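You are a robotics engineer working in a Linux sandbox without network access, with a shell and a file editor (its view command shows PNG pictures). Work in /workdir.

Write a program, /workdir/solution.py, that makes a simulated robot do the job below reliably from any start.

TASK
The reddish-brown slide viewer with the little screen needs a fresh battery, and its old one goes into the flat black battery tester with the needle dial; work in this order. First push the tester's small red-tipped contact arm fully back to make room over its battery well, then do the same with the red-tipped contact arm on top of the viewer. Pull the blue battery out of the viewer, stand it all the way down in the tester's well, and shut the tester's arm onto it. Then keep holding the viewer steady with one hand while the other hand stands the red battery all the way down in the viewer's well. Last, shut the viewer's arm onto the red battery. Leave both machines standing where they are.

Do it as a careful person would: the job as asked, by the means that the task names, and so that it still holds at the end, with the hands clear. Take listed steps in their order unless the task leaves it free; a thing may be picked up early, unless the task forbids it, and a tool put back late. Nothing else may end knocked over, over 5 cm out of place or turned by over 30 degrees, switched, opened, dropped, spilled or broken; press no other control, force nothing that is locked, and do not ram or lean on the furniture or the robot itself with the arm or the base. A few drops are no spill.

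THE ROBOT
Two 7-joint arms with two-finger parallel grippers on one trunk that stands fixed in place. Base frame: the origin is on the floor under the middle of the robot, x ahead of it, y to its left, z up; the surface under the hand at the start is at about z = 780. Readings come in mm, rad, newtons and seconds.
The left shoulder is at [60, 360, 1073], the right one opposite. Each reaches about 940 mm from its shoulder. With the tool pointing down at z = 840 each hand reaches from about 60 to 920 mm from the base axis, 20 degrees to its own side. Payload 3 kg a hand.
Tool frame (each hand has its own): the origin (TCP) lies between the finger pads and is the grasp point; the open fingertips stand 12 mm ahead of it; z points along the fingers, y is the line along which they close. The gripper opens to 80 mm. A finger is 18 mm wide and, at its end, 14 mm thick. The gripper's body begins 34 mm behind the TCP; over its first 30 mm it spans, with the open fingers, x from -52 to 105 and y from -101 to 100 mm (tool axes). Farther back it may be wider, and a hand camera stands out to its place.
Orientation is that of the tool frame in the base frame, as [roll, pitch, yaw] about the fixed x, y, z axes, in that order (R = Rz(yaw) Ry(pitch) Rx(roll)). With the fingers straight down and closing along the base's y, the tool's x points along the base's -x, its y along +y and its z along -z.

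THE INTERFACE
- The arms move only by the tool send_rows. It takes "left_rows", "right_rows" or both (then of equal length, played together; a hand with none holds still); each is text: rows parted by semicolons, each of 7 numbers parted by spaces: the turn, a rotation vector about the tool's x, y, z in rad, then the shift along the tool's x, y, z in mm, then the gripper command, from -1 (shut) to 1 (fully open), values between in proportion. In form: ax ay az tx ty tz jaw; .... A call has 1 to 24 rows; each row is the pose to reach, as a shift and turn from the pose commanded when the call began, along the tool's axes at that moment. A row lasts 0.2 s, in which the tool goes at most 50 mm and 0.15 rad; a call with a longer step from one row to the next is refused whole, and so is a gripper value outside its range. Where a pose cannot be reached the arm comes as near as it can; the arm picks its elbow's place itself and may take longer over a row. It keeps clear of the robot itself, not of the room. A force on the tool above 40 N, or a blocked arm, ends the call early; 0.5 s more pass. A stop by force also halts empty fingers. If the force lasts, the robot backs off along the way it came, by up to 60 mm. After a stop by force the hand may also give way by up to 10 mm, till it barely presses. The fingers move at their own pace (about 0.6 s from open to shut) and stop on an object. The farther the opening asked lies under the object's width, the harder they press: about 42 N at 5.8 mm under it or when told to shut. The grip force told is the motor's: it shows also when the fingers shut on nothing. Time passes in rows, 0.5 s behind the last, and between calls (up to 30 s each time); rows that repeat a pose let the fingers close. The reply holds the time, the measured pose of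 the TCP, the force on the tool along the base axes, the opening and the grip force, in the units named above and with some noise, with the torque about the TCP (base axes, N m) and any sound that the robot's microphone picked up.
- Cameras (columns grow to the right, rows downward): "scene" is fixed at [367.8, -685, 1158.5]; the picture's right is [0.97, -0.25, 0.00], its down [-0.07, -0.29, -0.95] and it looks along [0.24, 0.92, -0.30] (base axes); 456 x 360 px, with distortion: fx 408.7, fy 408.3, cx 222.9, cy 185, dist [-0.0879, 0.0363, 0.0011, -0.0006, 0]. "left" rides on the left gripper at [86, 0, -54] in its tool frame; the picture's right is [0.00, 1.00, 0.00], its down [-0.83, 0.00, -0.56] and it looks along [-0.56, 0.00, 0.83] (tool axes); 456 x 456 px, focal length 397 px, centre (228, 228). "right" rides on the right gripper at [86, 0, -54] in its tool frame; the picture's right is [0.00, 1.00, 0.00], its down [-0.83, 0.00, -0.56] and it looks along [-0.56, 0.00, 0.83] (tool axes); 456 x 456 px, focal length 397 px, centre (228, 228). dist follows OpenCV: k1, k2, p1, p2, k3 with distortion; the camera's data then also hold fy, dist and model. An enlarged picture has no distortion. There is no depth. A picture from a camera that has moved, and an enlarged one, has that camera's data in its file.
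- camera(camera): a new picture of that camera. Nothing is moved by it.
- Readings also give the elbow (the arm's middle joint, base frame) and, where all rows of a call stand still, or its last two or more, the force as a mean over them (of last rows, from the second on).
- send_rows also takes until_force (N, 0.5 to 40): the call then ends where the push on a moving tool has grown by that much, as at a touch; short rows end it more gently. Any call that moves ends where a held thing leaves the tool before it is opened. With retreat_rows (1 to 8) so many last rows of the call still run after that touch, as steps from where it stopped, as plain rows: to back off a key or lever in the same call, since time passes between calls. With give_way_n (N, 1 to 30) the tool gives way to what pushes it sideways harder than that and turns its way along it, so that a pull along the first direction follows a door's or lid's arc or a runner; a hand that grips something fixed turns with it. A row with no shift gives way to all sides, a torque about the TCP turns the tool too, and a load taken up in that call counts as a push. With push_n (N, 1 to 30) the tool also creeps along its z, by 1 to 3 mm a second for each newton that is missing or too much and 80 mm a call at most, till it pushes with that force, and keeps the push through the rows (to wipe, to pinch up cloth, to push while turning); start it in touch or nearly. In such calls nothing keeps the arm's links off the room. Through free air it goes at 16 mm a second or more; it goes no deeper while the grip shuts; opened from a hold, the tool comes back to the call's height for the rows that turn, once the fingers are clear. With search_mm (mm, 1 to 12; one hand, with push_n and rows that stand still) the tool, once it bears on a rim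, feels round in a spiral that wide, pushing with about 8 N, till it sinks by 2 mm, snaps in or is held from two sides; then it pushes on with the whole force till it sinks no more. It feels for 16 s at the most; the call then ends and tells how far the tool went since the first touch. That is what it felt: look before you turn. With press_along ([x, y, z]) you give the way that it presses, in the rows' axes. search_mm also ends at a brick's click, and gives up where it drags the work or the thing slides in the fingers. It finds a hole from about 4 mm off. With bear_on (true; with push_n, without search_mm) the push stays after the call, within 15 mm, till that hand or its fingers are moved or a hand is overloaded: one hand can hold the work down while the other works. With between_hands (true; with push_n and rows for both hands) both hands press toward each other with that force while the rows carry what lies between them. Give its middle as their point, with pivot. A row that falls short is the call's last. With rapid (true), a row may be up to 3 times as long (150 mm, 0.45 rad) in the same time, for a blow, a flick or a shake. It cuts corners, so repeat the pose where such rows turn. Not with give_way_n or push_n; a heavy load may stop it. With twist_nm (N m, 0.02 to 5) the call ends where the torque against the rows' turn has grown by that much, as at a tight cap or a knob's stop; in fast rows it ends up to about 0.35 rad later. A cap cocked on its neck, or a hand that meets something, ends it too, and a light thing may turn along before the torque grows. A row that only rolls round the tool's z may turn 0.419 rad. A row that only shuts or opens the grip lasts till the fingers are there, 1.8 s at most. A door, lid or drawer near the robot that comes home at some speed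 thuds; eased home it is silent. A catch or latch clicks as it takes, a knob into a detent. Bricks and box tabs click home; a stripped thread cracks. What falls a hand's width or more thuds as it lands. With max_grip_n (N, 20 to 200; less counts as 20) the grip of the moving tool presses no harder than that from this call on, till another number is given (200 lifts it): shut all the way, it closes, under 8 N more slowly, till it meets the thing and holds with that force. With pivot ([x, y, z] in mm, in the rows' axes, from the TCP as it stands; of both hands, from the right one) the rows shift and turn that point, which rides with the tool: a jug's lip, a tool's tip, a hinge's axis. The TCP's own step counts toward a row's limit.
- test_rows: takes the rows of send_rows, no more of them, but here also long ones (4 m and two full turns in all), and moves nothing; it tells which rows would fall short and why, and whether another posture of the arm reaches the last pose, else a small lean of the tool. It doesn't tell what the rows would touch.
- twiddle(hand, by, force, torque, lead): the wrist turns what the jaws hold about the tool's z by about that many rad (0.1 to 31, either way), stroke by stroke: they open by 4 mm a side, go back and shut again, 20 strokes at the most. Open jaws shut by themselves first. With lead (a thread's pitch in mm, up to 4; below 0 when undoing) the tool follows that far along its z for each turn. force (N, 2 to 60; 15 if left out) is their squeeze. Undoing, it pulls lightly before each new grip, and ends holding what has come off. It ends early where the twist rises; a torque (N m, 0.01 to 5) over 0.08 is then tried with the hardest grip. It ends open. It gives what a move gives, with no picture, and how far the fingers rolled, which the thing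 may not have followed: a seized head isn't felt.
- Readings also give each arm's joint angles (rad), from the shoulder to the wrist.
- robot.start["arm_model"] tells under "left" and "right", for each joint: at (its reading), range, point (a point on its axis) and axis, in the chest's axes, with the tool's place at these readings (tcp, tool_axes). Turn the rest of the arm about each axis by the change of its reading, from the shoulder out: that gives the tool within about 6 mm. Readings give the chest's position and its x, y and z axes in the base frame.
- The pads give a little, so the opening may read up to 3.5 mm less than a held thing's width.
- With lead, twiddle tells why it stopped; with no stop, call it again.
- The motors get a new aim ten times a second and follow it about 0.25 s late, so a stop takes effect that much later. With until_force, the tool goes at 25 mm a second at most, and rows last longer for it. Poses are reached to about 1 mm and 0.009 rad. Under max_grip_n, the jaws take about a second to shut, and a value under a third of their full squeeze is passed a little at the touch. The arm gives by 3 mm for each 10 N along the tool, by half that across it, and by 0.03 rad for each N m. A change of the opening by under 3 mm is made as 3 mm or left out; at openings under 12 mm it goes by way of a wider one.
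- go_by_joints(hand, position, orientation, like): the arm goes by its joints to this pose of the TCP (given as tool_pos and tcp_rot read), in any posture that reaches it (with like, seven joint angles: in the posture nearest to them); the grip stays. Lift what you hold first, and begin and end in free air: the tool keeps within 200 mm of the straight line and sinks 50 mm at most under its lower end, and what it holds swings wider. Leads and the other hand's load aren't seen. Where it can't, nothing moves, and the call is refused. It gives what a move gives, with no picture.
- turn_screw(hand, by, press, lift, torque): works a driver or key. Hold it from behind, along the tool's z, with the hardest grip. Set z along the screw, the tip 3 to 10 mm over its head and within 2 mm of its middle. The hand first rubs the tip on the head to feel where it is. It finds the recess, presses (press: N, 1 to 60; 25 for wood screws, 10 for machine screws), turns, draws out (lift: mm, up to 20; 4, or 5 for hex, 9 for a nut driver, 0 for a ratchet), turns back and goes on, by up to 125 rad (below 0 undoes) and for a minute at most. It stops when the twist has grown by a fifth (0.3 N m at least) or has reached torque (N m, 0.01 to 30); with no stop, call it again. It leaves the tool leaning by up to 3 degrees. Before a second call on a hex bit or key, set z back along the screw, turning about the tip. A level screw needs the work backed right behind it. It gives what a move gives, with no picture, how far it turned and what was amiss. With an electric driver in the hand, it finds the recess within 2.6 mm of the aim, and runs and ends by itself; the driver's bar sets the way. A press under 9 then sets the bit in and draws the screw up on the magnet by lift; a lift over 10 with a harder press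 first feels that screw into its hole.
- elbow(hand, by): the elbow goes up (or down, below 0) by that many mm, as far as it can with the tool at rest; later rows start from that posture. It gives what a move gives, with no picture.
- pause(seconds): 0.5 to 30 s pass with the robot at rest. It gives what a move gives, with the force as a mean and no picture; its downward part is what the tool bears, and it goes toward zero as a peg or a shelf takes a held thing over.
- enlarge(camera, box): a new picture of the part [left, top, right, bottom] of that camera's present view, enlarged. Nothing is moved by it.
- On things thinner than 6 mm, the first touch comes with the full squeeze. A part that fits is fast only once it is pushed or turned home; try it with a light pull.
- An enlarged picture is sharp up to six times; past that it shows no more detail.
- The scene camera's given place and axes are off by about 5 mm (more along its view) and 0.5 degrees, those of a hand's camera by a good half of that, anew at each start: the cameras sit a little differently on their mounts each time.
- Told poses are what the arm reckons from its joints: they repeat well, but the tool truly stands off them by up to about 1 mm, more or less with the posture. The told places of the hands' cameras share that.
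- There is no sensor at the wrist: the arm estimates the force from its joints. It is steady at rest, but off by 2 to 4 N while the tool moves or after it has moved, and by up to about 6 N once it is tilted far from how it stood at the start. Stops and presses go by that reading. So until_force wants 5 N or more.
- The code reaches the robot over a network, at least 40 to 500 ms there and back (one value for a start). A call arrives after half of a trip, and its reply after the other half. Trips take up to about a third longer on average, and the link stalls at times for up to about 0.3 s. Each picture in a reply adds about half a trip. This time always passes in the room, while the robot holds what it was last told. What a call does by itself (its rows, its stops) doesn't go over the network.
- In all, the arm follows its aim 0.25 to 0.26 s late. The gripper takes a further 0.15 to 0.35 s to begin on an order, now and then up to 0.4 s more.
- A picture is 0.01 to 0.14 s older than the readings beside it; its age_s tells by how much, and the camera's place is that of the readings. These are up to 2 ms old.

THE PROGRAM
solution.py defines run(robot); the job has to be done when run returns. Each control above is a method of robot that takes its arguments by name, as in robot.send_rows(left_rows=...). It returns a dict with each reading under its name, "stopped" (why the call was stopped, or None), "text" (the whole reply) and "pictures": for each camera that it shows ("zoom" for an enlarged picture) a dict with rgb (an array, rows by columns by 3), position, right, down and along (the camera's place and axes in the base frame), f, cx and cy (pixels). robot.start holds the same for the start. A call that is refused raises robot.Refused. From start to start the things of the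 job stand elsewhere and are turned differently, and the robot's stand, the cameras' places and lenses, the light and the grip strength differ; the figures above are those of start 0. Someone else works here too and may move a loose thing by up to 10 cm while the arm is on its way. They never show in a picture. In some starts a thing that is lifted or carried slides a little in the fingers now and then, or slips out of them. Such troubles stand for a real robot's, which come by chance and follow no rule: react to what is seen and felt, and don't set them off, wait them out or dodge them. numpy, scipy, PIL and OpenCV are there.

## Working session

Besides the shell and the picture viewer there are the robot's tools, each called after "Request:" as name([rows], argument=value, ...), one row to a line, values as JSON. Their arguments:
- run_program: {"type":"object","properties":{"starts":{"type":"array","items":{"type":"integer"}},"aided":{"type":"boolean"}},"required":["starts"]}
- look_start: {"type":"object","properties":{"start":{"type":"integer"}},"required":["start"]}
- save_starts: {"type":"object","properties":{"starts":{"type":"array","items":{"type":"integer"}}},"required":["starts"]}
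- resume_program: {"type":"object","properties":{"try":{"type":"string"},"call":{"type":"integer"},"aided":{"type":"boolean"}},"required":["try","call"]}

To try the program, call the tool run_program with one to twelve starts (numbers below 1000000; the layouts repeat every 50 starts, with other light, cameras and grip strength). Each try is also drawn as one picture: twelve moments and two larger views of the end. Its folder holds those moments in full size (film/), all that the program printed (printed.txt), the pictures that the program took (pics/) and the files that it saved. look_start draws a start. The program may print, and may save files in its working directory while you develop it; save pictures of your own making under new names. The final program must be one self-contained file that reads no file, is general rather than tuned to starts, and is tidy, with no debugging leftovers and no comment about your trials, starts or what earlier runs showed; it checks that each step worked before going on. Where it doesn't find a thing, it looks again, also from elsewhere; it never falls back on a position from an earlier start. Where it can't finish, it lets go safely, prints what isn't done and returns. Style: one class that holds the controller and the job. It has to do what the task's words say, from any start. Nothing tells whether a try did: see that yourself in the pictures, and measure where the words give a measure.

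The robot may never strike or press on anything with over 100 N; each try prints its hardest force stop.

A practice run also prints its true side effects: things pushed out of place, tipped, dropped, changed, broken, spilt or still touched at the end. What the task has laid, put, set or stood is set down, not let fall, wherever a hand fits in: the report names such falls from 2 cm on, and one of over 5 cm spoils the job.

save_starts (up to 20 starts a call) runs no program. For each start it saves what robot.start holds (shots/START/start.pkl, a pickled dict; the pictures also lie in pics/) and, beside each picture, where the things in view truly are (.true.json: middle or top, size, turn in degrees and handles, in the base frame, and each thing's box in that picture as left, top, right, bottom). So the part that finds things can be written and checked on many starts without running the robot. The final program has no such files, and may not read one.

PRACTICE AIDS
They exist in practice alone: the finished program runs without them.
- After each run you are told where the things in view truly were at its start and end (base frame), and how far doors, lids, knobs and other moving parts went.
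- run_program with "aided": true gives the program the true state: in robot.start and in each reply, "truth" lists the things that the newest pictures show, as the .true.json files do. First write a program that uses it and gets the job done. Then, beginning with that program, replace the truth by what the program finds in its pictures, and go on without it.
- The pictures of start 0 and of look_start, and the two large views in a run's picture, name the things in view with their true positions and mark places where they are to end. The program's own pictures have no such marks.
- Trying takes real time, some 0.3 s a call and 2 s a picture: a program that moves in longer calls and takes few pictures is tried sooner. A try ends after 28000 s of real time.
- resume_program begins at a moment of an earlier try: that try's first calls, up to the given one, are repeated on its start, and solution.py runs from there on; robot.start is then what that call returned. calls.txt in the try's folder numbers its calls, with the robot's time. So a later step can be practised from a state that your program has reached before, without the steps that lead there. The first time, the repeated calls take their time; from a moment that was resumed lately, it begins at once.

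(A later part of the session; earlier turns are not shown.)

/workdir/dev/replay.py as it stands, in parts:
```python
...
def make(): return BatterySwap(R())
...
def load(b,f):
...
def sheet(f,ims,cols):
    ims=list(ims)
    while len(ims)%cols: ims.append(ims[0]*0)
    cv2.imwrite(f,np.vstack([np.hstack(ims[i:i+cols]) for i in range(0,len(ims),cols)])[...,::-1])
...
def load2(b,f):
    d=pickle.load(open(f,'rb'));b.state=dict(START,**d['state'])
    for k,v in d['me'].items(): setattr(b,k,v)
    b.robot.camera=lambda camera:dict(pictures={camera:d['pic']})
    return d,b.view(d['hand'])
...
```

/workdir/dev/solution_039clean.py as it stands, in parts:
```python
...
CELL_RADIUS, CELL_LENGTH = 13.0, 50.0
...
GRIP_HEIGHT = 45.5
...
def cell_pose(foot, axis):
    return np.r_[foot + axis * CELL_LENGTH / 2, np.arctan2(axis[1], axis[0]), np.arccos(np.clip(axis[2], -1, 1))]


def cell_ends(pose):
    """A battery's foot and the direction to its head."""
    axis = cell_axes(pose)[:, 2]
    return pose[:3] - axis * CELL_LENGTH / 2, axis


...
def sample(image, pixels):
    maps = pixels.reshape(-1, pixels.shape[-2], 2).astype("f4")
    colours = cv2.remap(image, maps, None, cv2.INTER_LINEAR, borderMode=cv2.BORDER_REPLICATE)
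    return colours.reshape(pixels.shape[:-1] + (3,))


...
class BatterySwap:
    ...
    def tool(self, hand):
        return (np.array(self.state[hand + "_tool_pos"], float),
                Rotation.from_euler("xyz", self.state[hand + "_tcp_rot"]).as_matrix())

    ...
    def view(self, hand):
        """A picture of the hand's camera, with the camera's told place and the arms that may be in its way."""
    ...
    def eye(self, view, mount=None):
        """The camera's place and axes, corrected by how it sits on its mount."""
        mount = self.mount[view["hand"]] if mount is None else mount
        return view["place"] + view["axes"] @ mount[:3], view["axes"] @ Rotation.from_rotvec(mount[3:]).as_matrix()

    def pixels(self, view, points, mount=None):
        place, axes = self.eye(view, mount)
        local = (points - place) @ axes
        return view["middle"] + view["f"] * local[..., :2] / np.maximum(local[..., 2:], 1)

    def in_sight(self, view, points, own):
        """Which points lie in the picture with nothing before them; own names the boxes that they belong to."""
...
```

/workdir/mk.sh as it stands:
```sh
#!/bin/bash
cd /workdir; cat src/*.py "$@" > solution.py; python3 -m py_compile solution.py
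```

```bash
cd /workdir; ./mk.sh; sed -n '/TOPPLED/,$p' runs/039_start517/log.txt | cut -c1-190 | head -60; echo ......; sed -n '/TOPPLED/,$p' runs/039_start371/log.txt | grep -v "sight_machine\|sight_arm\|sight_in_well\|> hold\|< hold\|STOP follow\|STOP hold" | cut -c1-170 | head -130
```

```text
  167  379  76  TOPPLED blue [751.3 57.6 828.6]
  167  379  76  > find_cell blue
  167  380  77   = sight_in_well #21 blue tester -> fit(0 0.00 [641.3 192.8 820.0 0.000 0.000]) ERR -108.7 125.8 27.0 tilt 0.0 TRUE 90
  167  380  77   = sight_in_well #21 blue viewer -> fit(23 0.02 [661.5 -52.3 850.0 0.000 0.000]) ERR 115.5 -20.3 45.0 tilt 0.0 TRUE 0
  167  383  77   = seek_cell #21 blue -> fit(82 0.59 [745.6 56.0 792.8 4.304 1.571]) ERR -4.4 -11.0 -0.2 tilt 90.0 TRUE 90
  167  387  78   = sight_in_well #22 blue tester -> fit(0 0.00 [638.3 188.8 820.0 0.000 0.000]) ERR -111.7 121.8 27.0 tilt 0.0 TRUE 90
  167  387  78   = sight_in_well #22 blue viewer -> fit(0 0.00 [660.5 -52.4 850.0 0.000 0.000]) ERR 114.5 -20.4 45.0 tilt 0.0 TRUE 0
  167  389  78   = seek_cell #22 blue -> fit(51 0.31 [905.9 -273.1 805.4 0.000 3.142]) ERR 155.9 -340.1 12.4 tilt 180.0 TRUE 90
  175  397  79   = face tester 0.20 -> left 
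  175  398  80   = sight_in_well #23 blue tester -> fit(27 0.13 [637.9 193.1 820.1 0.000 0.000]) ERR -112.1 126.1 27.1 tilt 0.0 TRUE 90
  175  398  80   = sight_in_well #23 blue viewer -> fit(0 0.00 [663.5 -56.4 850.0 0.000 0.000]) ERR 117.5 -24.4 45.0 tilt 0.0 TRUE 0
  175  401  80   = seek_cell #23 blue -> fit(61 0.26 [628.9 193.7 833.1 4.756 1.571]) ERR -121.1 126.7 40.1 tilt 90.0 TRUE 90
  180  409  81   = face viewer 0.20 -> left 
  180  410  82   = sight_in_well #24 blue tester -> fit(0 0.00 [640.3 192.8 820.0 0.000 0.000]) ERR -109.7 125.8 27.0 tilt 0.0 TRUE 90
  180  410  82   = sight_in_well #24 blue viewer -> fit(38 0.11 [663.2 -52.4 849.9 0.000 0.000]) ERR 117.2 -20.4 44.9 tilt 0.0 TRUE 0
  180  412  82   = seek_cell #24 blue -> fit(63 0.14 [663.4 -78.5 879.9 0.000 0.000]) ERR 117.4 -46.5 74.9 tilt 0.0 TRUE 0
  190  427  84   = overlook right 590 -190 -> True 
  190  428  85   = sight_in_well #25 blue tester -> fit(0 0.00 [638.3 188.8 820.0 0.000 0.000]) ERR -111.7 121.8 27.0 tilt 0.0 TRUE 90
  190  428  85   = sight_in_well #25 blue viewer -> fit(32 0.32 [661.0 -52.4 850.1 0.000 0.000]) ERR 115.0 -20.4 45.1 tilt 0.0 TRUE 0
  190  431  85   = seek_cell #25 blue -> fit(70 0.29 [397.9 -423.8 793.1 3.600 1.571]) ERR -148.1 -391.8 -11.9 tilt 90.0 TRUE 0
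  196  440  86   = overlook left 590 140 -> True 
  196  441  87   = sight_in_well #26 blue tester -> fit(30 0.03 [641.1 191.4 820.0 0.000 0.000]) ERR -108.9 124.4 27.0 tilt 0.0 TRUE 90
  196  441  87   = sight_in_well #26 blue viewer -> fit(37 0.05 [663.3 -55.8 849.9 0.000 0.000]) ERR 117.3 -23.8 44.9 tilt 0.0 TRUE 0
  196  444  87   = seek_cell #26 blue -> fit(53 0.86 [750.7 67.3 792.7 1.175 1.571]) ERR 0.7 0.3 -0.3 tilt 90.0 TRUE 90
  196  444  87  > pick blue tester
  196  445  87  > find_cell blue
  196  451  88   = sight_in_well #27 blue tester -> fit(30 0.06 [641.4 191.8 820.0 0.000 0.000]) ERR -108.6 124.8 27.0 tilt 0.0 TRUE 90
  196  451  88   = sight_in_well #27 blue viewer -> fit(37 0.06 [663.2 -55.8 849.9 0.000 0.000]) ERR 117.2 -23.8 44.9 tilt 0.0 TRUE 0
  196  454  88   = seek_cell #27 blue -> fit(53 0.86 [750.7 67.2 792.6 1.174 1.571]) ERR 0.7 0.2 -0.4 tilt 90.0 TRUE 90
  196  454  88  > pick blue tester
  196  455  88  > find_cell blue
  196  460  89   = sight_in_well #28 blue tester -> fit(30 0.06 [641.4 191.9 820.0 0.000 0.000]) ERR -108.6 124.9 27.0 tilt 0.0 TRUE 90
  196  460  89   = sight_in_well #28 blue viewer -> fit(37 0.09 [663.2 -55.8 849.9 0.000 0.000]) ERR 117.2 -23.8 44.9 tilt 0.0 TRUE 0
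  196  462  89   = seek_cell #28 blue -> fit(53 0.90 [750.7 67.2 792.6 1.177 1.571]) ERR 0.7 0.2 -0.4 tilt 90.0 TRUE 90
  196  462  89  > pick blue tester
  196  464  89  > find_cell blue
  196  470  90   = sight_in_well #29 blue tester -> fit(30 0.05 [641.4 192.8 820.0 0.000 0.000]) ERR -108.6 125.8 27.0 tilt 0.0 TRUE 90
  196  470  90   = sight_in_well #29 blue viewer -> fit(37 0.05 [663.2 -55.8 849.9 0.000 0.000]) ERR 117.2 -23.8 44.9 tilt 0.0 TRUE 0
  196  473  90   = seek_cell #29 blue -> fit(53 0.85 [750.7 67.2 792.7 1.175 1.571]) ERR 0.7 0.2 -0.3 tilt 90.0 TRUE 90
  196  473  90  > pick blue tester
  196  474  90  > find_cell blue
  196  480  91   = sight_in_well #30 blue tester -> fit(30 0.07 [641.4 191.8 820.0 0.000 0.000]) ERR -108.6 124.8 27.0 tilt 0.0 TRUE 90
  196  480  91   = sight_in_well #30 blue viewer -> fit(37 0.06 [663.2 -55.7 849.9 0.000 0.000]) ERR 117.2 -23.7 44.9 tilt 0.0 TRUE 0
  196  483  91   = seek_cell #30 blue -> fit(53 0.84 [750.7 67.2 792.6 1.176 1.571]) ERR 0.7 0.2 -0.4 tilt 90.0 TRUE 90
  196  483  91  > pick blue tester
  196  484  91  > find_cell blue
  196  491  92   = sight_in_well #31 blue tester -> fit(30 0.05 [641.3 191.6 820.0 0.000 0.000]) ERR -108.7 124.6 27.0 tilt 0.0 TRUE 90
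  196  491  92   = sight_in_well #31 blue viewer -> fit(37 0.06 [663.1 -55.8 849.9 0.000 0.000]) ERR 117.1 -23.8 44.9 tilt 0.0 TRUE 0
  196  494  92   = seek_cell #31 blue -> fit(53 0.86 [750.7 67.2 792.6 1.177 1.571]) ERR 0.7 0.2 -0.4 tilt 90.0 TRUE 90
  196  494  92  > pick blue tester
  196  495  92  > find_cell blue
  196  502  93   = sight_in_well #32 blue tester -> fit(30 0.06 [641.3 191.7 820.0 0.000 0.000]) ERR -108.7 124.7 27.0 tilt 0.0 TRUE 90
  196  502  93   = sight_in_well #32 blue viewer -> fit(37 0.07 [663.3 -55.7 849.9 0.000 0.000]) ERR 117.3 -23.7 44.9 tilt 0.0 TRUE 0
  196  504  93   = seek_cell #32 blue -> fit(53 0.86 [750.7 67.2 792.7 1.176 1.571]) ERR 0.7 0.2 -0.3 tilt 90.0 TRUE 90
  196  504  93  > pick blue tester
  196  506  93  > find_cell blue
  196  512  94   = sight_in_well #33 blue tester -> fit(30 0.07 [641.5 192.0 820.0 0.000 0.000]) ERR -108.5 125.0 27.0 tilt 0.0 TRUE 90
  196  512  94   = sight_in_well #33 blue viewer -> fit(37 0.04 [663.3 -56.1 850.0 0.000 0.000]) ERR 117.3 -24.1 45.0 tilt 0.0 TRUE 0
  196  514  94   = seek_cell #33 blue -> fit(53 0.84 [750.7 67.2 792.6 1.177 1.571]) ERR 0.7 0.2 -0.4 tilt 90.0 TRUE 90
  196  514  94  > pick blue tester
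......
  145  342  79  TOPPLED blue [677.7 83.7 826.9]
  145  342  79  > find_cell blue
  145  343  80   = seek_cell #22 blue -> fit(0 0.00 0) 
  145  348  81   = seek_cell #23 blue -> fit(57 0.24 [420.2 259.1 804.5 0.000 3.142]) ERR -39.8 172.1 -0.5 tilt 180.0 TRUE 0
  151  356  83   = face tester 0.20 -> right 
  151  359  84   = seek_cell #24 blue -> fit(74 0.28 [589.1 158.7 833.0 2.993 1.571]) ERR -91.9 83.7 40.0 tilt 90.0 TRUE 90
  155  366  85   = face viewer 0.20 -> right 
  155  368  86   = seek_cell #25 blue -> fit(48 0.41 [611.2 128.9 832.9 3.359 1.571]) ERR -69.8 53.9 39.9 tilt 90.0 TRUE 90
  159  375  87   = overlook right 590 -190 -> True 
  159  379  88   = seek_cell #26 blue -> fit(42 0.62 [813.4 -445.8 805.1 0.000 3.142]) ERR 132.4 -520.8 12.1 tilt 180.0 TRUE 90
  159  379  88  > pick blue tester
  167  392  90   = sight_loose #27 blue [813.4 -445.8 805.1 0.000 3.142] -> fit(42 0.50 [803.1 -435.6 805.0 3.142 0.000]) ERR 3.1 44.4 -0.0 tilt 0.0 TRUE 0
  168  393  91  > pick blue tester
  168  394  91   = pair_up tester _ -> (way(right c4 lean0.30 g[0.300 3.142]), way(left c8 lean1.27)) 
  173  403  93   = sight_loose #28 blue [803.1 -435.6 805.0 3.142 0.000] -> fit(66 0.46 [800.9 -434.9 805.0 3.142 0.000]) ERR 0.9 45.1 0.0 tilt 0.0 TRUE 0
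  176  409  95   = sight_loose #29 blue [800.9 -434.9 805.0 3.142 0.000] -> fit(82 0.38 [802.6 -435.7 804.8 6.283 3.142]) ERR 2.6 44.3 -0.2 tilt 180.0 TRUE 0
  178  411  96  > find_cell blue
  178  414  97   = seek_cell #30 blue -> fit(0 0.00 0) 
  178  419  98   = seek_cell #31 blue -> fit(82 0.27 [791.5 -377.6 792.5 2.414 1.571]) ERR -8.5 102.4 -12.5 tilt 90.0 TRUE 0
  186  430 100   = face tester 0.20 -> right 
  186  433 101   = seek_cell #32 blue -> fit(78 0.31 [588.2 161.8 832.7 3.091 1.571]) ERR -92.8 86.8 39.7 tilt 90.0 TRUE 90
  191  439 102   = face viewer 0.20 -> right 
  191  443 103   = seek_cell #33 blue -> fit(43 0.27 [604.6 123.0 844.8 0.000 3.142]) ERR -76.4 48.0 51.8 tilt 180.0 TRUE 90
  197  450 104   = overlook right 590 -190 -> True 
  197  452 105   = seek_cell #34 blue -> fit(37 0.68 [813.5 -445.5 805.1 0.000 3.142]) ERR 132.5 -520.5 12.1 tilt 180.0 TRUE 90
  197  452 105  > pick blue tester
  205  465 107   = sight_loose #35 blue [813.5 -445.5 805.1 0.000 3.142] -> fit(40 0.68 [800.6 -435.1 804.4 0.000 3.142]) ERR 0.6 44.9 -0.6 tilt 180.0 TRUE 0
  206  466 108  > pick blue tester
  208  470 110   = sight_loose #36 blue [800.6 -435.1 804.4 0.000 3.142] -> fit(52 0.46 [804.5 -435.8 804.5 3.142 0.000]) ERR 4.5 44.2 -0.5 tilt 0.0 TRUE 0
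  209  472 111  > pick blue tester
  209  472 111   = pair_up tester _ -> (way(right c4 lean0.30 g[0.300 3.142]), way(left c8 lean1.28)) 
  214  482 113   = sight_loose #37 blue [804.5 -435.8 804.5 3.142 0.000] -> fit(66 0.46 [800.9 -434.5 804.6 3.142 0.000]) ERR 0.9 45.5 -0.4 tilt 0.0 TRUE 0
  217  487 115   = sight_loose #38 blue [800.9 -434.5 804.6 3.142 0.000] -> fit(82 0.45 [802.5 -434.8 804.4 6.283 3.142]) ERR 2.5 45.2 -0.6 tilt 180.0 TRUE 0
  219  490 116  > pick blue tester
  225  500 118   = sight_loose #39 blue [802.5 -434.8 804.4 6.283 3.142] -> fit(49 0.55 [800.7 -434.9 803.8 6.283 3.142]) ERR 0.7 45.1 -1.2 tilt 180.0 TRUE 0
  228  505 120   = sight_loose #40 blue [800.7 -434.9 803.8 6.283 3.142] -> fit(67 0.43 [812.6 -438.9 804.5 9.4 0.000]) ERR 12.6 41.1 -0.5 tilt 0.0 TRUE 0
  229  508 121  > pick blue tester
  229  508 121   = pair_up tester _ -> (way(right c3 lean0.30 g[0.300 3.142]), way(left c8 lean1.20)) 
  237  521 124   = sight_loose #41 blue [812.6 -438.9 804.5 9.4 0.000] -> fit(82 0.55 [802.7 -435.1 804.4 12.6 3.142]) ERR 2.7 44.9 -0.6 tilt 180.0 TRUE 0
  238  522 125  > pick blue tester
  246  536 128   = sight_loose #42 blue [802.7 -435.1 804.4 12.6 3.142] -> fit(48 0.62 [800.7 -434.7 804.0 12.6 3.142]) ERR 0.7 45.3 -1.0 tilt 180.0 TRUE 0
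  248  541 130   = sight_loose #43 blue [800.7 -434.7 804.0 12.6 3.142] -> fit(67 0.39 [814.6 -441.4 803.9 15.7 0.000]) ERR 14.6 38.6 -1.1 tilt 0.0 TRUE 0
  250  544 131  > find_cell blue
  250  546 132   = seek_cell #44 blue -> fit(0 0.00 0) 
  250  551 133   = seek_cell #45 blue -> fit(66 0.35 [833.5 -457.9 792.0 3.988 1.571]) ERR 33.5 22.1 -13.0 tilt 90.0 TRUE 0
  258  562 135   = face tester 0.20 -> right 
  258  565 136   = seek_cell #46 blue -> fit(68 0.31 [570.0 82.3 833.0 3.156 1.571]) ERR 110.0 -4.7 28.0 tilt 90.0 TRUE 0
  263  572 137   = face viewer 0.20 -> right 
  263  578 138   = seek_cell #47 blue -> fit(58 0.41 [683.2 -99.6 867.1 4.900 1.571]) ERR 2.2 -174.6 74.1 tilt 90.0 TRUE 90
  272  591 139   = overlook right 590 -190 -> True 
  272  595 140   = seek_cell #48 blue -> fit(37 0.70 [813.4 -445.5 805.1 0.000 3.142]) ERR 132.4 -520.5 12.1 tilt 180.0 TRUE 90
  272  595 140  > pick blue tester
  279  606 142   = sight_loose #49 blue [813.4 -445.5 805.1 0.000 3.142] -> fit(42 0.55 [803.1 -435.9 805.0 3.142 0.000]) ERR 3.1 44.1 -0.0 tilt 0.0 TRUE 0
  280  608 143  > pick blue tester
  280  608 143   = pair_up tester _ -> (way(right c4 lean0.30 g[0.300 3.142]), way(left c7 lean1.15)) 
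  286  617 145   = sight_loose #50 blue [803.1 -435.9 805.0 3.142 0.000] -> fit(66 0.49 [801.0 -435.1 805.1 3.142 0.000]) ERR 1.0 44.9 0.1 tilt 0.0 TRUE 0
  289  622 147   = sight_loose #51 blue [801.0 -435.1 805.1 3.142 0.000] -> fit(68 0.45 [801.5 -434.7 805.3 3.142 0.000]) ERR 1.5 45.3 0.3 tilt 0.0 TRUE 0
  291  627 148   STOP pick stopped in row 7 (right hand): the force on the tool changed by as much as was asked; the commanded pose now l short [-0.749 0.465 -13.1] F [0.
  293  630 149  > pick blue tester
  293  630 149   = pair_up tester _ -> (way(right c4 lean0.45 g[0.450 3.142]), way(left c7 lean1.19)) 
  295  634 151   = sight_loose #52 blue [801.5 -434.7 805.3 3.142 0.000] -> fit(60 0.47 [801.9 -434.3 805.2 3.142 0.000]) ERR 0.9 45.7 0.2 tilt 0.0 TRUE 0
  298  639 153   = sight_loose #53 blue [801.9 -434.3 805.2 3.142 0.000] -> fit(68 0.53 [801.8 -434.3 805.3 3.142 0.000]) ERR 0.8 45.7 0.3 tilt 0.0 TRUE 0
  299  642 154   STOP pick stopped in row 6 (right hand): the force on the tool changed by as much as was asked; the commanded pose now l short [-0.416 0.510 -18.3] F [3.
  301  645 155  > pick blue tester
  301  645 155   = pair_up tester _ -> (way(right c3 lean0.30 g[0.300 3.142]), way(left c8 lean1.17)) 
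  302  648 157   = sight_loose #54 blue [801.8 -434.3 805.3 3.142 0.000] -> fit(65 0.49 [801.1 -434.7 805.3 3.142 0.000]) ERR 0.1 45.3 0.3 tilt 0.0 TRUE 0
  305  653 159   = sight_loose #55 blue [801.1 -434.7 805.3 3.142 0.000] -> fit(82 0.38 [802.8 -435.2 805.1 6.283 3.142]) ERR 1.8 44.8 0.1 tilt 180.0 TRUE 0
  307  655 160  > find_cell blue
  307  657 161   = seek_cell #56 blue -> fit(0 0.00 0) 
  307  662 162   = seek_cell #57 blue -> fit(81 0.28 [790.9 -379.5 792.5 2.324 1.571]) ERR -10.1 100.5 -12.5 tilt 90.0 TRUE 0
  313  669 163   = face tester 0.20 -> right 
  313  672 164   = seek_cell #58 blue -> fit(82 0.29 [575.1 179.6 833.3 3.143 1.571]) ERR 115.1 92.6 28.3 tilt 90.0 TRUE 0
  317  678 165   = face viewer 0.20 -> right 
  317  681 166   = seek_cell #59 blue -> fit(52 0.36 [588.9 89.6 833.4 1.590 1.571]) ERR -92.1 14.6 40.4 tilt 90.0 TRUE 90
  322  689 167   = overlook right 590 -190 -> True 
  322  692 168   = seek_cell #60 blue -> fit(71 0.38 [816.2 -400.1 792.9 5.456 1.571]) ERR 135.2 -475.1 -0.1 tilt 90.0 TRUE 90
  328  702 169   = overlook left 590 140 -> True 
  328  706 170   = seek_cell #61 blue -> fit(62 0.58 [682.0 72.8 792.6 5.317 1.571]) ERR 1.0 -2.2 -0.4 tilt 90.0 TRUE 90
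  332  712 171   = overlook right 440 -330 -> True 
  332  715 172   = seek_cell #62 blue -> fit(55 0.43 [282.9 -377.7 805.2 0.000 3.142]) ERR -177.1 -464.7 0.2 tilt 180.0 TRUE 0
  337  722 173   = overlook left 440 260 -> True 
  337  725 174   = seek_cell #63 blue -> fit(70 0.57 [682.0 72.5 792.8 5.355 1.571]) ERR 1.0 -2.5 -0.2 tilt 90.0 TRUE 90
  342  733 175   = overlook right 450 -30 -> True 
  342  736 176   = seek_cell #64 blue -> fit(55 0.63 [674.4 84.5 792.7 2.222 1.571]) ERR -6.6 9.5 -0.3 tilt 90.0 TRUE 90
  342  736 176  > pick blue tester
  354  756 181   = sight_loose #65 blue [674.4 84.5 792.7 2.222 1.571] -> fit(68 0.57 [673.8 84.2 792.4 2.190 1.571]) ERR -7.2 9.2 -0.6 tilt 90.0 TRUE 90
  357  761 183   = sight_loose #66 blue [673.8 84.2 792.4 2.190 1.571] -> fit(82 0.52 [681.0 73.1 791.9 5.331 1.571]) ERR 0.0 -1.9 -1.1 tilt 90.0 TRUE 90
  359  764 184  > pick blue tester
  362  768 186   = sight_loose #67 blue [681.0 73.1 791.9 5.331 1.571] -> fit(68 0.62 [674.0 83.8 791.7 8.5 1.571]) ERR -7.0 8.8 -1.3 tilt 90.0 TRUE 90
  363  770 187  > pick blue tester
  364  773 189   = sight_loose #68 blue [674.0 83.8 791.7 8.5 1.571] -> fit(67 0.65 [673.9 83.4 791.6 8.5 1.571]) ERR -7.1 8.4 -1.4 tilt 90.0 TRUE 90
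  367  779 191   = sight_loose #69 blue [673.9 83.4 791.6 8.5 1.571] -> fit(68 0.57 [673.8 83.3 791.5 8.5 1.571]) ERR -7.2 8.3 -1.5 tilt 90.0 TRUE 90
  373  791 194   = grasp left [673.8 83.3 791.5 8.5 1.571] 880.71 -> None w 24.8
  373  791 194  > insert left blue tester
  373  791 194   > set_down left blue
  382  815 198    STOP set_down stopped in row 23 (left hand): the force on the tool changed by as much as was asked; the commanded pose now l short [0.170 0.589 -3.094] 
  386  820 200    = release left 46.80 882.01 -> None 
  392  831 203   = face tester 0.50 -> left 
  392  832 204  < insert left blue tester -> False 
  392  832 204  > pick blue tester
  396  840 206   = sight_loose #72 blue [528.8 -82.9 793.0 -2.997 1.571] -> fit(63 0.86 [543.0 -81.8 792.8 0.155 1.571]) ERR 3.0 0.2 -0.2 tilt 90.0 TRUE 90
  397  842 207  > pick blue tester
  404  854 211   = sight_loose #73 blue [543.0 -81.8 792.8 0.155 1.571] -> fit(68 0.67 [539.9 -82.3 792.5 0.160 1.571]) ERR -0.1 -0.3 -0.5 tilt 90.0 TRUE 90
  407  860 213   = sight_loose #74 blue [539.9 -82.3 792.5 0.160 1.571] -> fit(68 0.53 [539.3 -82.7 792.1 0.156 1.571]) ERR -0.7 -0.7 -0.9 tilt 90.0 TRUE 90
  413  872 216   = grasp right [539.3 -82.7 792.1 0.156 1.571] 881.80 -> None w 24.8
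  413  872 216  > insert right blue tester
  413  872 216   > set_down right blue
  423  901 221    = sight_load #75 blue -> fit(0 0.00 0) 
  428  911 222    STOP set_down stopped in row 21 (right hand): the force on the tool changed by as much as was asked; the commanded pose now  short [-0.583 -0.462 -7.6] 
  431  916 224    = release right 46.80 904.91 -> None 
  435  923 227   = face tester 0.50 -> right 
  435  924 228  < insert right blue tester -> False 
  435  924 228  > pick blue tester
  435  924 228   = pair_up tester _ -> (way(right c4 lean0.30 g[0.300 3.142]), way(left c7 lean1.21)) 
  441  934 232   = sight_loose #78 blue [510.8 -99.5 805.0 -0.732 0.000] -> fit(65 0.72 [510.4 -98.3 805.0 -0.732 0.000]) ERR -0.6 -1.3 -0.0 tilt 0.0 TRUE 0
  444  940 234   = sight_loose #79 blue [510.4 -98.3 805.0 -0.732 0.000] -> fit(68 0.66 [510.2 -98.4 804.6 -0.732 0.000]) ERR -0.8 -1.4 -0.4 tilt 0.0 TRUE 0
  446  944 236   = sight_loose #80 blue [510.2 -98.4 804.6 -0.732 0.000] -> fit(68 0.63 [510.5 -98.3 804.1 -0.732 0.000]) ERR -0.5 -1.3 -0.9 tilt 0.0 TRUE 0
  450  952 239   = grasp right [510.5 -98.3 804.1 -0.732 0.000] 910.50 -> None w 24.8
  450  952 239  > insert right blue tester
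  454  959 240   > lower right blue tester
  454  960 241    = sight_load #81 blue -> fit(59 0.72 [585.6 92.8 905.7 2.897 0.001]) ERR 0.6 -0.2 -0.3 tilt 0.1 TRUE 0
  457  970 243    = sight_load #82 blue -> fit(43 0.53 [586.2 91.3 849.9 2.897 0.001]) ERR 0.2 0.3 -0.1 tilt 0.0 TRUE 0
  461  978 244    SHORT lower [-0.822 -0.442 -4.658] F [0.7, -2.9, 6.8]
  465  986 246     SHORT rise [0.800 0.700 4.632] F [2.3, 0.8, -1.8]
  465  986 246    = release right 38.00 925.03 -> None 
  465  986 246   < lower right blue tester -> True 
  465  987 247  < insert right blue tester -> True 
  465  987 247  > swing tester False
  465  988 247   = pair_up tester _ -> (way(right c1 lean0.18), way(left c9 lean1.17)) 
  488 1042 259   SHORT swing [-0.731 -0.503 -6.759] F [-2.7, -3.6, 12.0]
```

```bash
cd /workdir/dev; python3 - <<'EOF'
import json,glob,collections,numpy as np,pickle
c=collections.defaultdict(list)
def add(T):
    t=[t for t in T if t['name']=='battery tester']
    if not t: return
    o=np.array(t[0]['centre'])*[1,1,0]+[5,-40,780]
    for t in T:
        if 'centre' in t and 'size' in t: c[t['name']].append((*(np.array(t['centre'])-o),*t['size'],t.get('yaw',0),*(np.array(t.get('foot_top_z',[0,0]))-780)))
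for f in glob.glob('/workdir/shots/*/pics/*.true.json'):
    T=json.load(open(f));add(T['things'] if isinstance(T,dict) else T)
for f in glob.glob('/workdir/runs/03[169]*/0*.pkl'):
    add(pickle.load(open(f,'rb'))['truth'] or [])
rows=[]
for k,v in c.items():
    if k in('slide viewer','viewer switch','viewer contact arm'): continue
    for key,n in collections.Counter(tuple(np.round(np.array(x)[:2]/10).astype(int)) for x in v).items():
        if n>=3 or k!='battery':
            x=next(x for x in v if tuple(np.round(np.array(x)[:2]/10).astype(int))==key);rows.append((x[0],x[1],k,n,x))
for x0,y0,k,n,x in sorted(rows):
    if x[-1]>0 and x0<450 and not(k=='battery' and n<12): print('%-28s n%4d at %5.0f %5.0f size %4.0f %4.0f %4.0f yaw %5.0f top %4.0f'%(k,n,x0,y0,*x[3:7],x[-1]))
EOF
```

```text
battery                      n  12 at  -177  -200 size   26   26   50 yaw   -11 top   95
battery                      n  12 at  -173    59 size   26   26   50 yaw   180 top   50
battery                      n  12 at  -153  -261 size   26   26   50 yaw   168 top   50
battery                      n  12 at  -149  -353 size   26   26   50 yaw     3 top   95
battery                      n  12 at  -146  -128 size   26   26   50 yaw   155 top   50
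battery                      n  12 at  -140   -63 size   26   26   50 yaw    15 top   50
battery                      n  12 at  -125    -3 size   26   26   50 yaw   146 top   50
battery                      n  12 at  -108  -248 size   26   26   50 yaw    15 top   95
battery                      n  12 at   -98  -254 size   26   26   50 yaw    86 top   50
battery                      n  12 at   -91    17 size   26   26   50 yaw    34 top   50
battery                      n  12 at   -90  -303 size   26   26   50 yaw  -114 top   50
battery                      n  21 at   -89  -222 size   26   26   50 yaw  -172 top   50
battery                      n  18 at   -86   -62 size   26   26   50 yaw   158 top   50
battery                      n  12 at   -84  -313 size   26   26   50 yaw   -84 top   95
battery                      n  12 at   -58  -291 size   26   26   50 yaw    90 top   50
battery                      n  12 at   -38   -82 size   26   26   50 yaw   149 top   50
stamp pad                    n 119 at   -35   410 size  110   76   14 yaw    90 top   14
battery                      n  12 at   -28   -69 size   26   26   50 yaw  -103 top   50
battery                      n  12 at   -19  -173 size   26   26   50 yaw   -23 top   95
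battery tester               n 366 at    -5    40 size  130   80   64 yaw   -90 top   63
battery                      n  12 at    -1  -443 size   26   26   50 yaw   -23 top   95
battery                      n  12 at     2  -168 size   26   26   50 yaw    69 top   95
battery                      n  12 at     5  -267 size   26   26   50 yaw  -118 top   50
battery                      n  12 at     6  -387 size   26   26   50 yaw    50 top   95
battery                      n  12 at    20  -283 size   26   26   50 yaw     7 top   95
battery                      n  12 at    22  -255 size   26   26   50 yaw    51 top   95
battery                      n  21 at    25  -245 size   26   26   50 yaw    -9 top   95
battery                      n  12 at    37   -97 size   26   26   50 yaw   -52 top   50
battery                      n  15 at    38   -84 size   26   26   50 yaw   172 top   50
battery                      n  12 at    48  -424 size   26   26   50 yaw   -28 top   95
battery                      n  12 at    48  -394 size   26   26   50 yaw   -14 top   95
battery                      n  12 at    69  -450 size   26   26   50 yaw    64 top   95
battery                      n  12 at    94  -401 size   26   26   50 yaw  -145 top   95
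battery                      n  12 at    97  -198 size   26   26   50 yaw   170 top   50
battery                      n  12 at    99  -114 size   26   26   50 yaw   -61 top   50
battery                      n  12 at   111  -228 size   26   26   50 yaw   108 top   50
battery                      n  12 at   114  -175 size   26   26   50 yaw   -79 top   95
battery                      n  18 at   118  -354 size   26   26   50 yaw    96 top   95
battery                      n  12 at   121  -158 size   26   26   50 yaw  -162 top   50
battery                      n  12 at   124  -194 size   26   26   50 yaw   -65 top   50
battery                      n  12 at   129  -401 size   26   26   50 yaw    78 top   95
battery                      n  12 at   184  -288 size   26   26   50 yaw  -112 top   95
coin saucer                  n  19 at   185  -700 size  170  170   18 yaw    90 top   18
letter scale                 n  32 at   185   390 size  150  180   28 yaw   -95 top   28
battery                      n  86 at   215  -570 size   26   26   50 yaw  -157 top   50
rechargeable battery         n 124 at   215  -525 size   26   26   50 yaw  -180 top   50
rechargeable battery         n 156 at   215  -480 size   26   26   50 yaw   -71 top   50
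battery                      n  12 at   230  -304 size   26   26   50 yaw   111 top   95
seed envelope                n 179 at   265    20 size  150  106    1 yaw   -89 top    1
staple strip                 n  25 at   280  -440 size   13   40    6 yaw   -76 top    6
staple strip                 n  19 at   280  -405 size   13   40    6 yaw   -83 top    6
staple strip                 n  18 at   280  -370 size   13   40    6 yaw   -90 top    6
rubber stamp                 n  73 at   290  -260 size   62   32   78 yaw   -90 top   78
```

```bash
cd /workdir/dev; export OMP_NUM_THREADS=1; cat > t_371.py <<'EOF'
from replay import *
ims=[]
for n in(26,27,52,61,65,66):
    f=glob.glob('/workdir/runs/039_start371/%02d_*.pkl'%n)[0];b=make();d,v=load2(b,f);ims.append(v['rgb'].astype('u1'))
sheet('/tmp/s.png',ims,3)
EOF
python3 t_371.py
```

```text
(no output)
```

View /tmp/s.png

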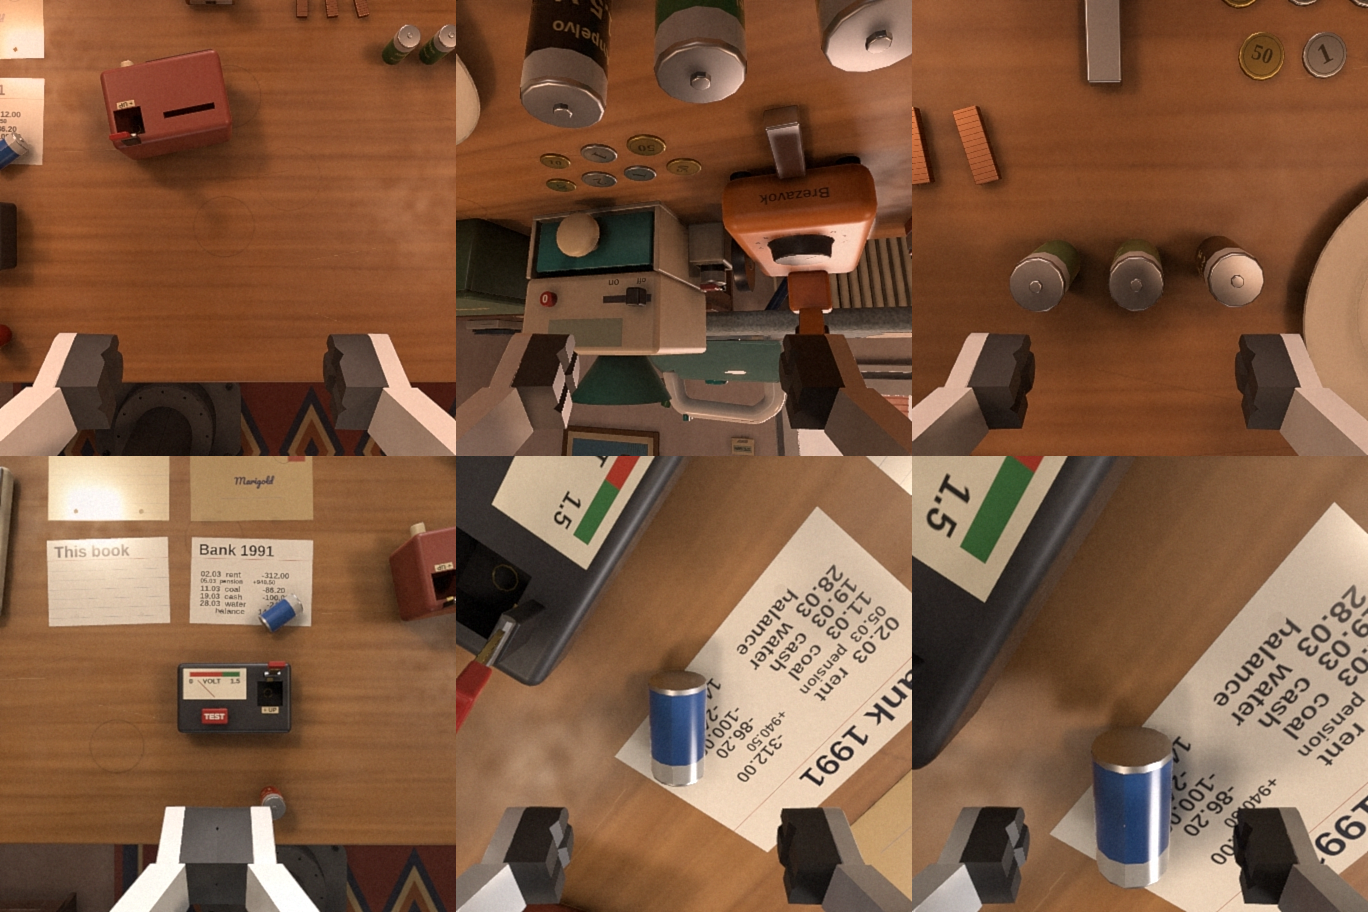

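```bash
cd /workdir/dev; export OMP_NUM_THREADS=1; cat > t_hue.py <<'EOF'
from replay import *
np.set_printoptions(precision=2,suppress=True,linewidth=200)
def cols(b,view,pose):
    foot,axis=cell_ends(pose);near=np.cross(axis,np.cross(b.eye(view)[0]-foot,axis))
    label=foot+CELL_RADIUS*near/np.linalg.norm(near)+np.outer(np.arange(8,34,2),axis)
    top=foot+GRIP_HEIGHT*axis*(axis[2]>-.5)
    L=sample(view['logs'],b.pixels(view,np.vstack([label,top])));return L,label
out=[]
b=make()
for f in sorted(glob.glob('/workdir/runs/0[23]*/*.pkl'))[int(sys.argv[1])::2]:
    try: d,v=load2(b,f)
    except Exception: continue
    T=d['truth'] or []
    spare=[t for t in T if t['name']=='rechargeable battery']+[t for t in T if t['name']=='battery' and t['yaw']==-157 and t['centre'][0]>790]
    for t in spare:
        for tilt in(0,np.pi):
            p=np.r_[t['centre'],0,tilt];L,label=cols(b,v,p)
            if b.in_sight(v,label,lambda o,p:False).all(): out.append(('spare',f,L,np.linalg.norm(p[:3]-v['place'])))
    tag=d['tag']
    if tag=='pick' and b.loose and len(list(b.loose.values())[0])==5:
        col='blue' if 'blue' in b.loose else 'red';p=b.loose[col]
        if any(t['name']=='battery' and np.linalg.norm(t['centre']-p[:3])<4 for t in T):
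            L,label=cols(b,v,p);out.append((col,f,L,np.linalg.norm(p[:3]-v['place'])))
    if tag=='lower' and b.carried[d['hand']] and '/029_' not in f and not b.loaded['tester']:
        tcp,turn=b.tool(d['hand']);foot,axis=np.array(b.carried[d['hand']])@turn.T
        if np.linalg.norm(np.cross(b.eye(v)[0]-tcp-foot,axis))>55:
            L,label=cols(b,v,cell_pose(tcp+foot,axis));out.append(('held',f,L,100))
pickle.dump(out,open('/tmp/hue%s.pkl'%sys.argv[1],'wb'))
EOF
python3 t_hue.py 0 & python3 t_hue.py 1; wait; cat > t_hue2.py <<'EOF'
import pickle,numpy as np
np.set_printoptions(precision=2,suppress=True,linewidth=200)
D=pickle.load(open('/tmp/hue0.pkl','rb'))+pickle.load(open('/tmp/hue1.pkl','rb'))
def m(L,k,rel):
    X=L[:-1]-rel*L[-1];return np.percentile(X[:,k]-np.delete(X,k,1).max(1),70)
def old(L,k): t=L@([-1,0,1] if k==2 else [1,-1,0]);return np.percentile(t[:-1],70)-t[-1]
for kind,k in(('blue',2),('held',2),('spare',2),('red',0),('spare',0)):
    E=[d for d in D if d[0]==kind]
    if kind=='held': print('  red among held:',sorted({d[1].split('/')[3] for d in E if old(d[2],2)<0}));E=[d for d in E if old(d[2],2)>0]
    print(kind,'as','blue' if k else 'red',len(E))
    for name,x in(('old',[old(d[2],k) for d in E]),('absolute lead',[m(d[2],k,0) for d in E]),('lead over cap',[m(d[2],k,1) for d in E])):
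        x=np.sort(x);print('   ',name.ljust(14),x[:5],'median %.2f'%np.median(x),x[-5:])
EOF
python3 t_hue2.py
```

```text
blue as blue 51
    old            [0.01 0.02 0.06 0.09 0.17] median 0.86 [1.27 1.28 1.32 1.44 1.5 ]
    absolute lead  [-0.29 -0.18 -0.1  -0.08 -0.04] median 0.40 [0.46 0.46 0.46 0.46 0.49]
    lead over cap  [0.01 0.02 0.06 0.09 0.09] median 0.49 [0.64 0.66 0.66 0.75 0.83]
  red among held: ['022_start53', '022_start54', '022_start63', '022_start64', '022_start66', '022_start71', '022_start73', '024_start111', '024_start56', '024_start58', '024_start59', '024_start80', '024_start82', '024_start83', '024_start84', '024_start86', '024_start88', '027_start100', '027_start102', '027_start110', '027_start118', '027_start119', '027_start120', '027_start124', '027_start127', '031_start130', '031_start131', '031_start135', '031_start139', '031_start94', '036_start364', '036_start366', '039_start361', '039_start371', '039_start390']
held as blue 68
    old            [0.47 0.54 0.55 0.58 0.59] median 0.84 [1.   1.04 1.07 1.08 1.09]
    absolute lead  [0.23 0.25 0.26 0.27 0.28] median 0.41 [0.52 0.52 0.52 0.53 0.54]
    lead over cap  [0.29 0.33 0.34 0.35 0.35] median 0.46 [0.54 0.54 0.57 0.57 0.57]
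spare as blue 813
    old            [-0.83 -0.82 -0.77 -0.76 -0.75] median -0.39 [0.33 0.35 0.35 0.38 0.61]
    absolute lead  [-1.11 -1.1  -1.07 -1.07 -1.07] median -0.57 [-0.21 -0.21 -0.18 -0.11 -0.1 ]
    lead over cap  [-0.83 -0.82 -0.77 -0.76 -0.75] median -0.47 [0.11 0.18 0.19 0.2  0.23]
red as red 280
    old            [-0.22 -0.09 -0.06 -0.06 -0.04] median 0.99 [1.23 1.24 1.24 1.24 1.26]
    absolute lead  [-0.03 -0.    0.    0.    0.  ] median 1.07 [1.36 1.37 1.39 1.39 1.4 ]
    lead over cap  [-0.36 -0.16 -0.12 -0.11 -0.1 ] median 0.99 [1.23 1.24 1.24 1.24 1.26]
spare as red 813
    old            [-0.39 -0.35 -0.33 -0.32 -0.31] median 0.05 [0.41 0.41 0.41 0.42 0.44]
    absolute lead  [-0.33 -0.29 -0.27 -0.26 -0.24] median 0.13 [0.56 0.57 0.57 0.57 0.59]
    lead over cap  [-0.55 -0.39 -0.36 -0.35 -0.35] median 0.05 [0.41 0.41 0.41 0.42 0.44]
```

```bash
cd /workdir; ls; ls src dev | head -150; cat mk.sh; wc -l src/* solution.py
```

```text
__pycache__
dev
lay.py
mk.sh
mont.py
pics
runs
shots
solution.py
src
src_v1
src_v2
src_v3
src_v4
src_v5
src_v6
src_v7
src_v8
src_v9_before
start0
dev:
aid.py
creep.py
dbg1.py
evalplan.py
ex1.py
ex2.py
ex3.py
ex4.py
ex5.py
ex6.py
fake.py
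holdtrace.py
ik0.py
kin.py
layouts.py
lib.py
meas.py
mkresume.py
mock.py
mock_carry.py
mock_dbg.py
mounts.pkl
plan0.py
rel.py
replay.py
sheet.py
sheet2.py
showpk.py
solution_028.py
solution_032.py
solution_037.py
solution_039clean.py
summ.py
t_371.py
t_517.py
t_517b.py
t_all.py
t_arm.py
t_cal.py
t_cal2.py
t_cells.py
t_dim.py
t_dim2.py
t_ends.py
t_ends2.py
t_ends3.py
t_ends4.py
t_ends5.py
t_ends6.py
t_ends7.py
t_ends8.py
t_ends9.py
t_fig.py
t_fig2.py
t_flip.py
t_hue.py
t_hue2.py
t_inwell.py
t_last.py
t_last2.py
t_load.py
t_load2.py
t_low.py
t_mach.py
t_mach_show.py
t_margin.py
t_marks.py
t_marks2.py
t_recal.py
t_red.py
t_rel.py
t_seek.py
t_seek2.py
t_show.py
t_start.py
t_start2.py
t_well.py
topple.py

src:
00_head.py
10_kin.py
20_plan.py
30_move.py
40_see.py
50_look.py
60_job.py
90_run.py
#!/bin/bash
cd /workdir; cat src/*.py "$@" > solution.py; python3 -m py_compile solution.py
   229 src/00_head.py
   157 src/10_kin.py
   182 src/20_plan.py
   178 src/30_move.py
   250 src/40_see.py
   122 src/50_look.py
   211 src/60_job.py
     4 src/90_run.py
  1333 solution.py
  2666 total
```

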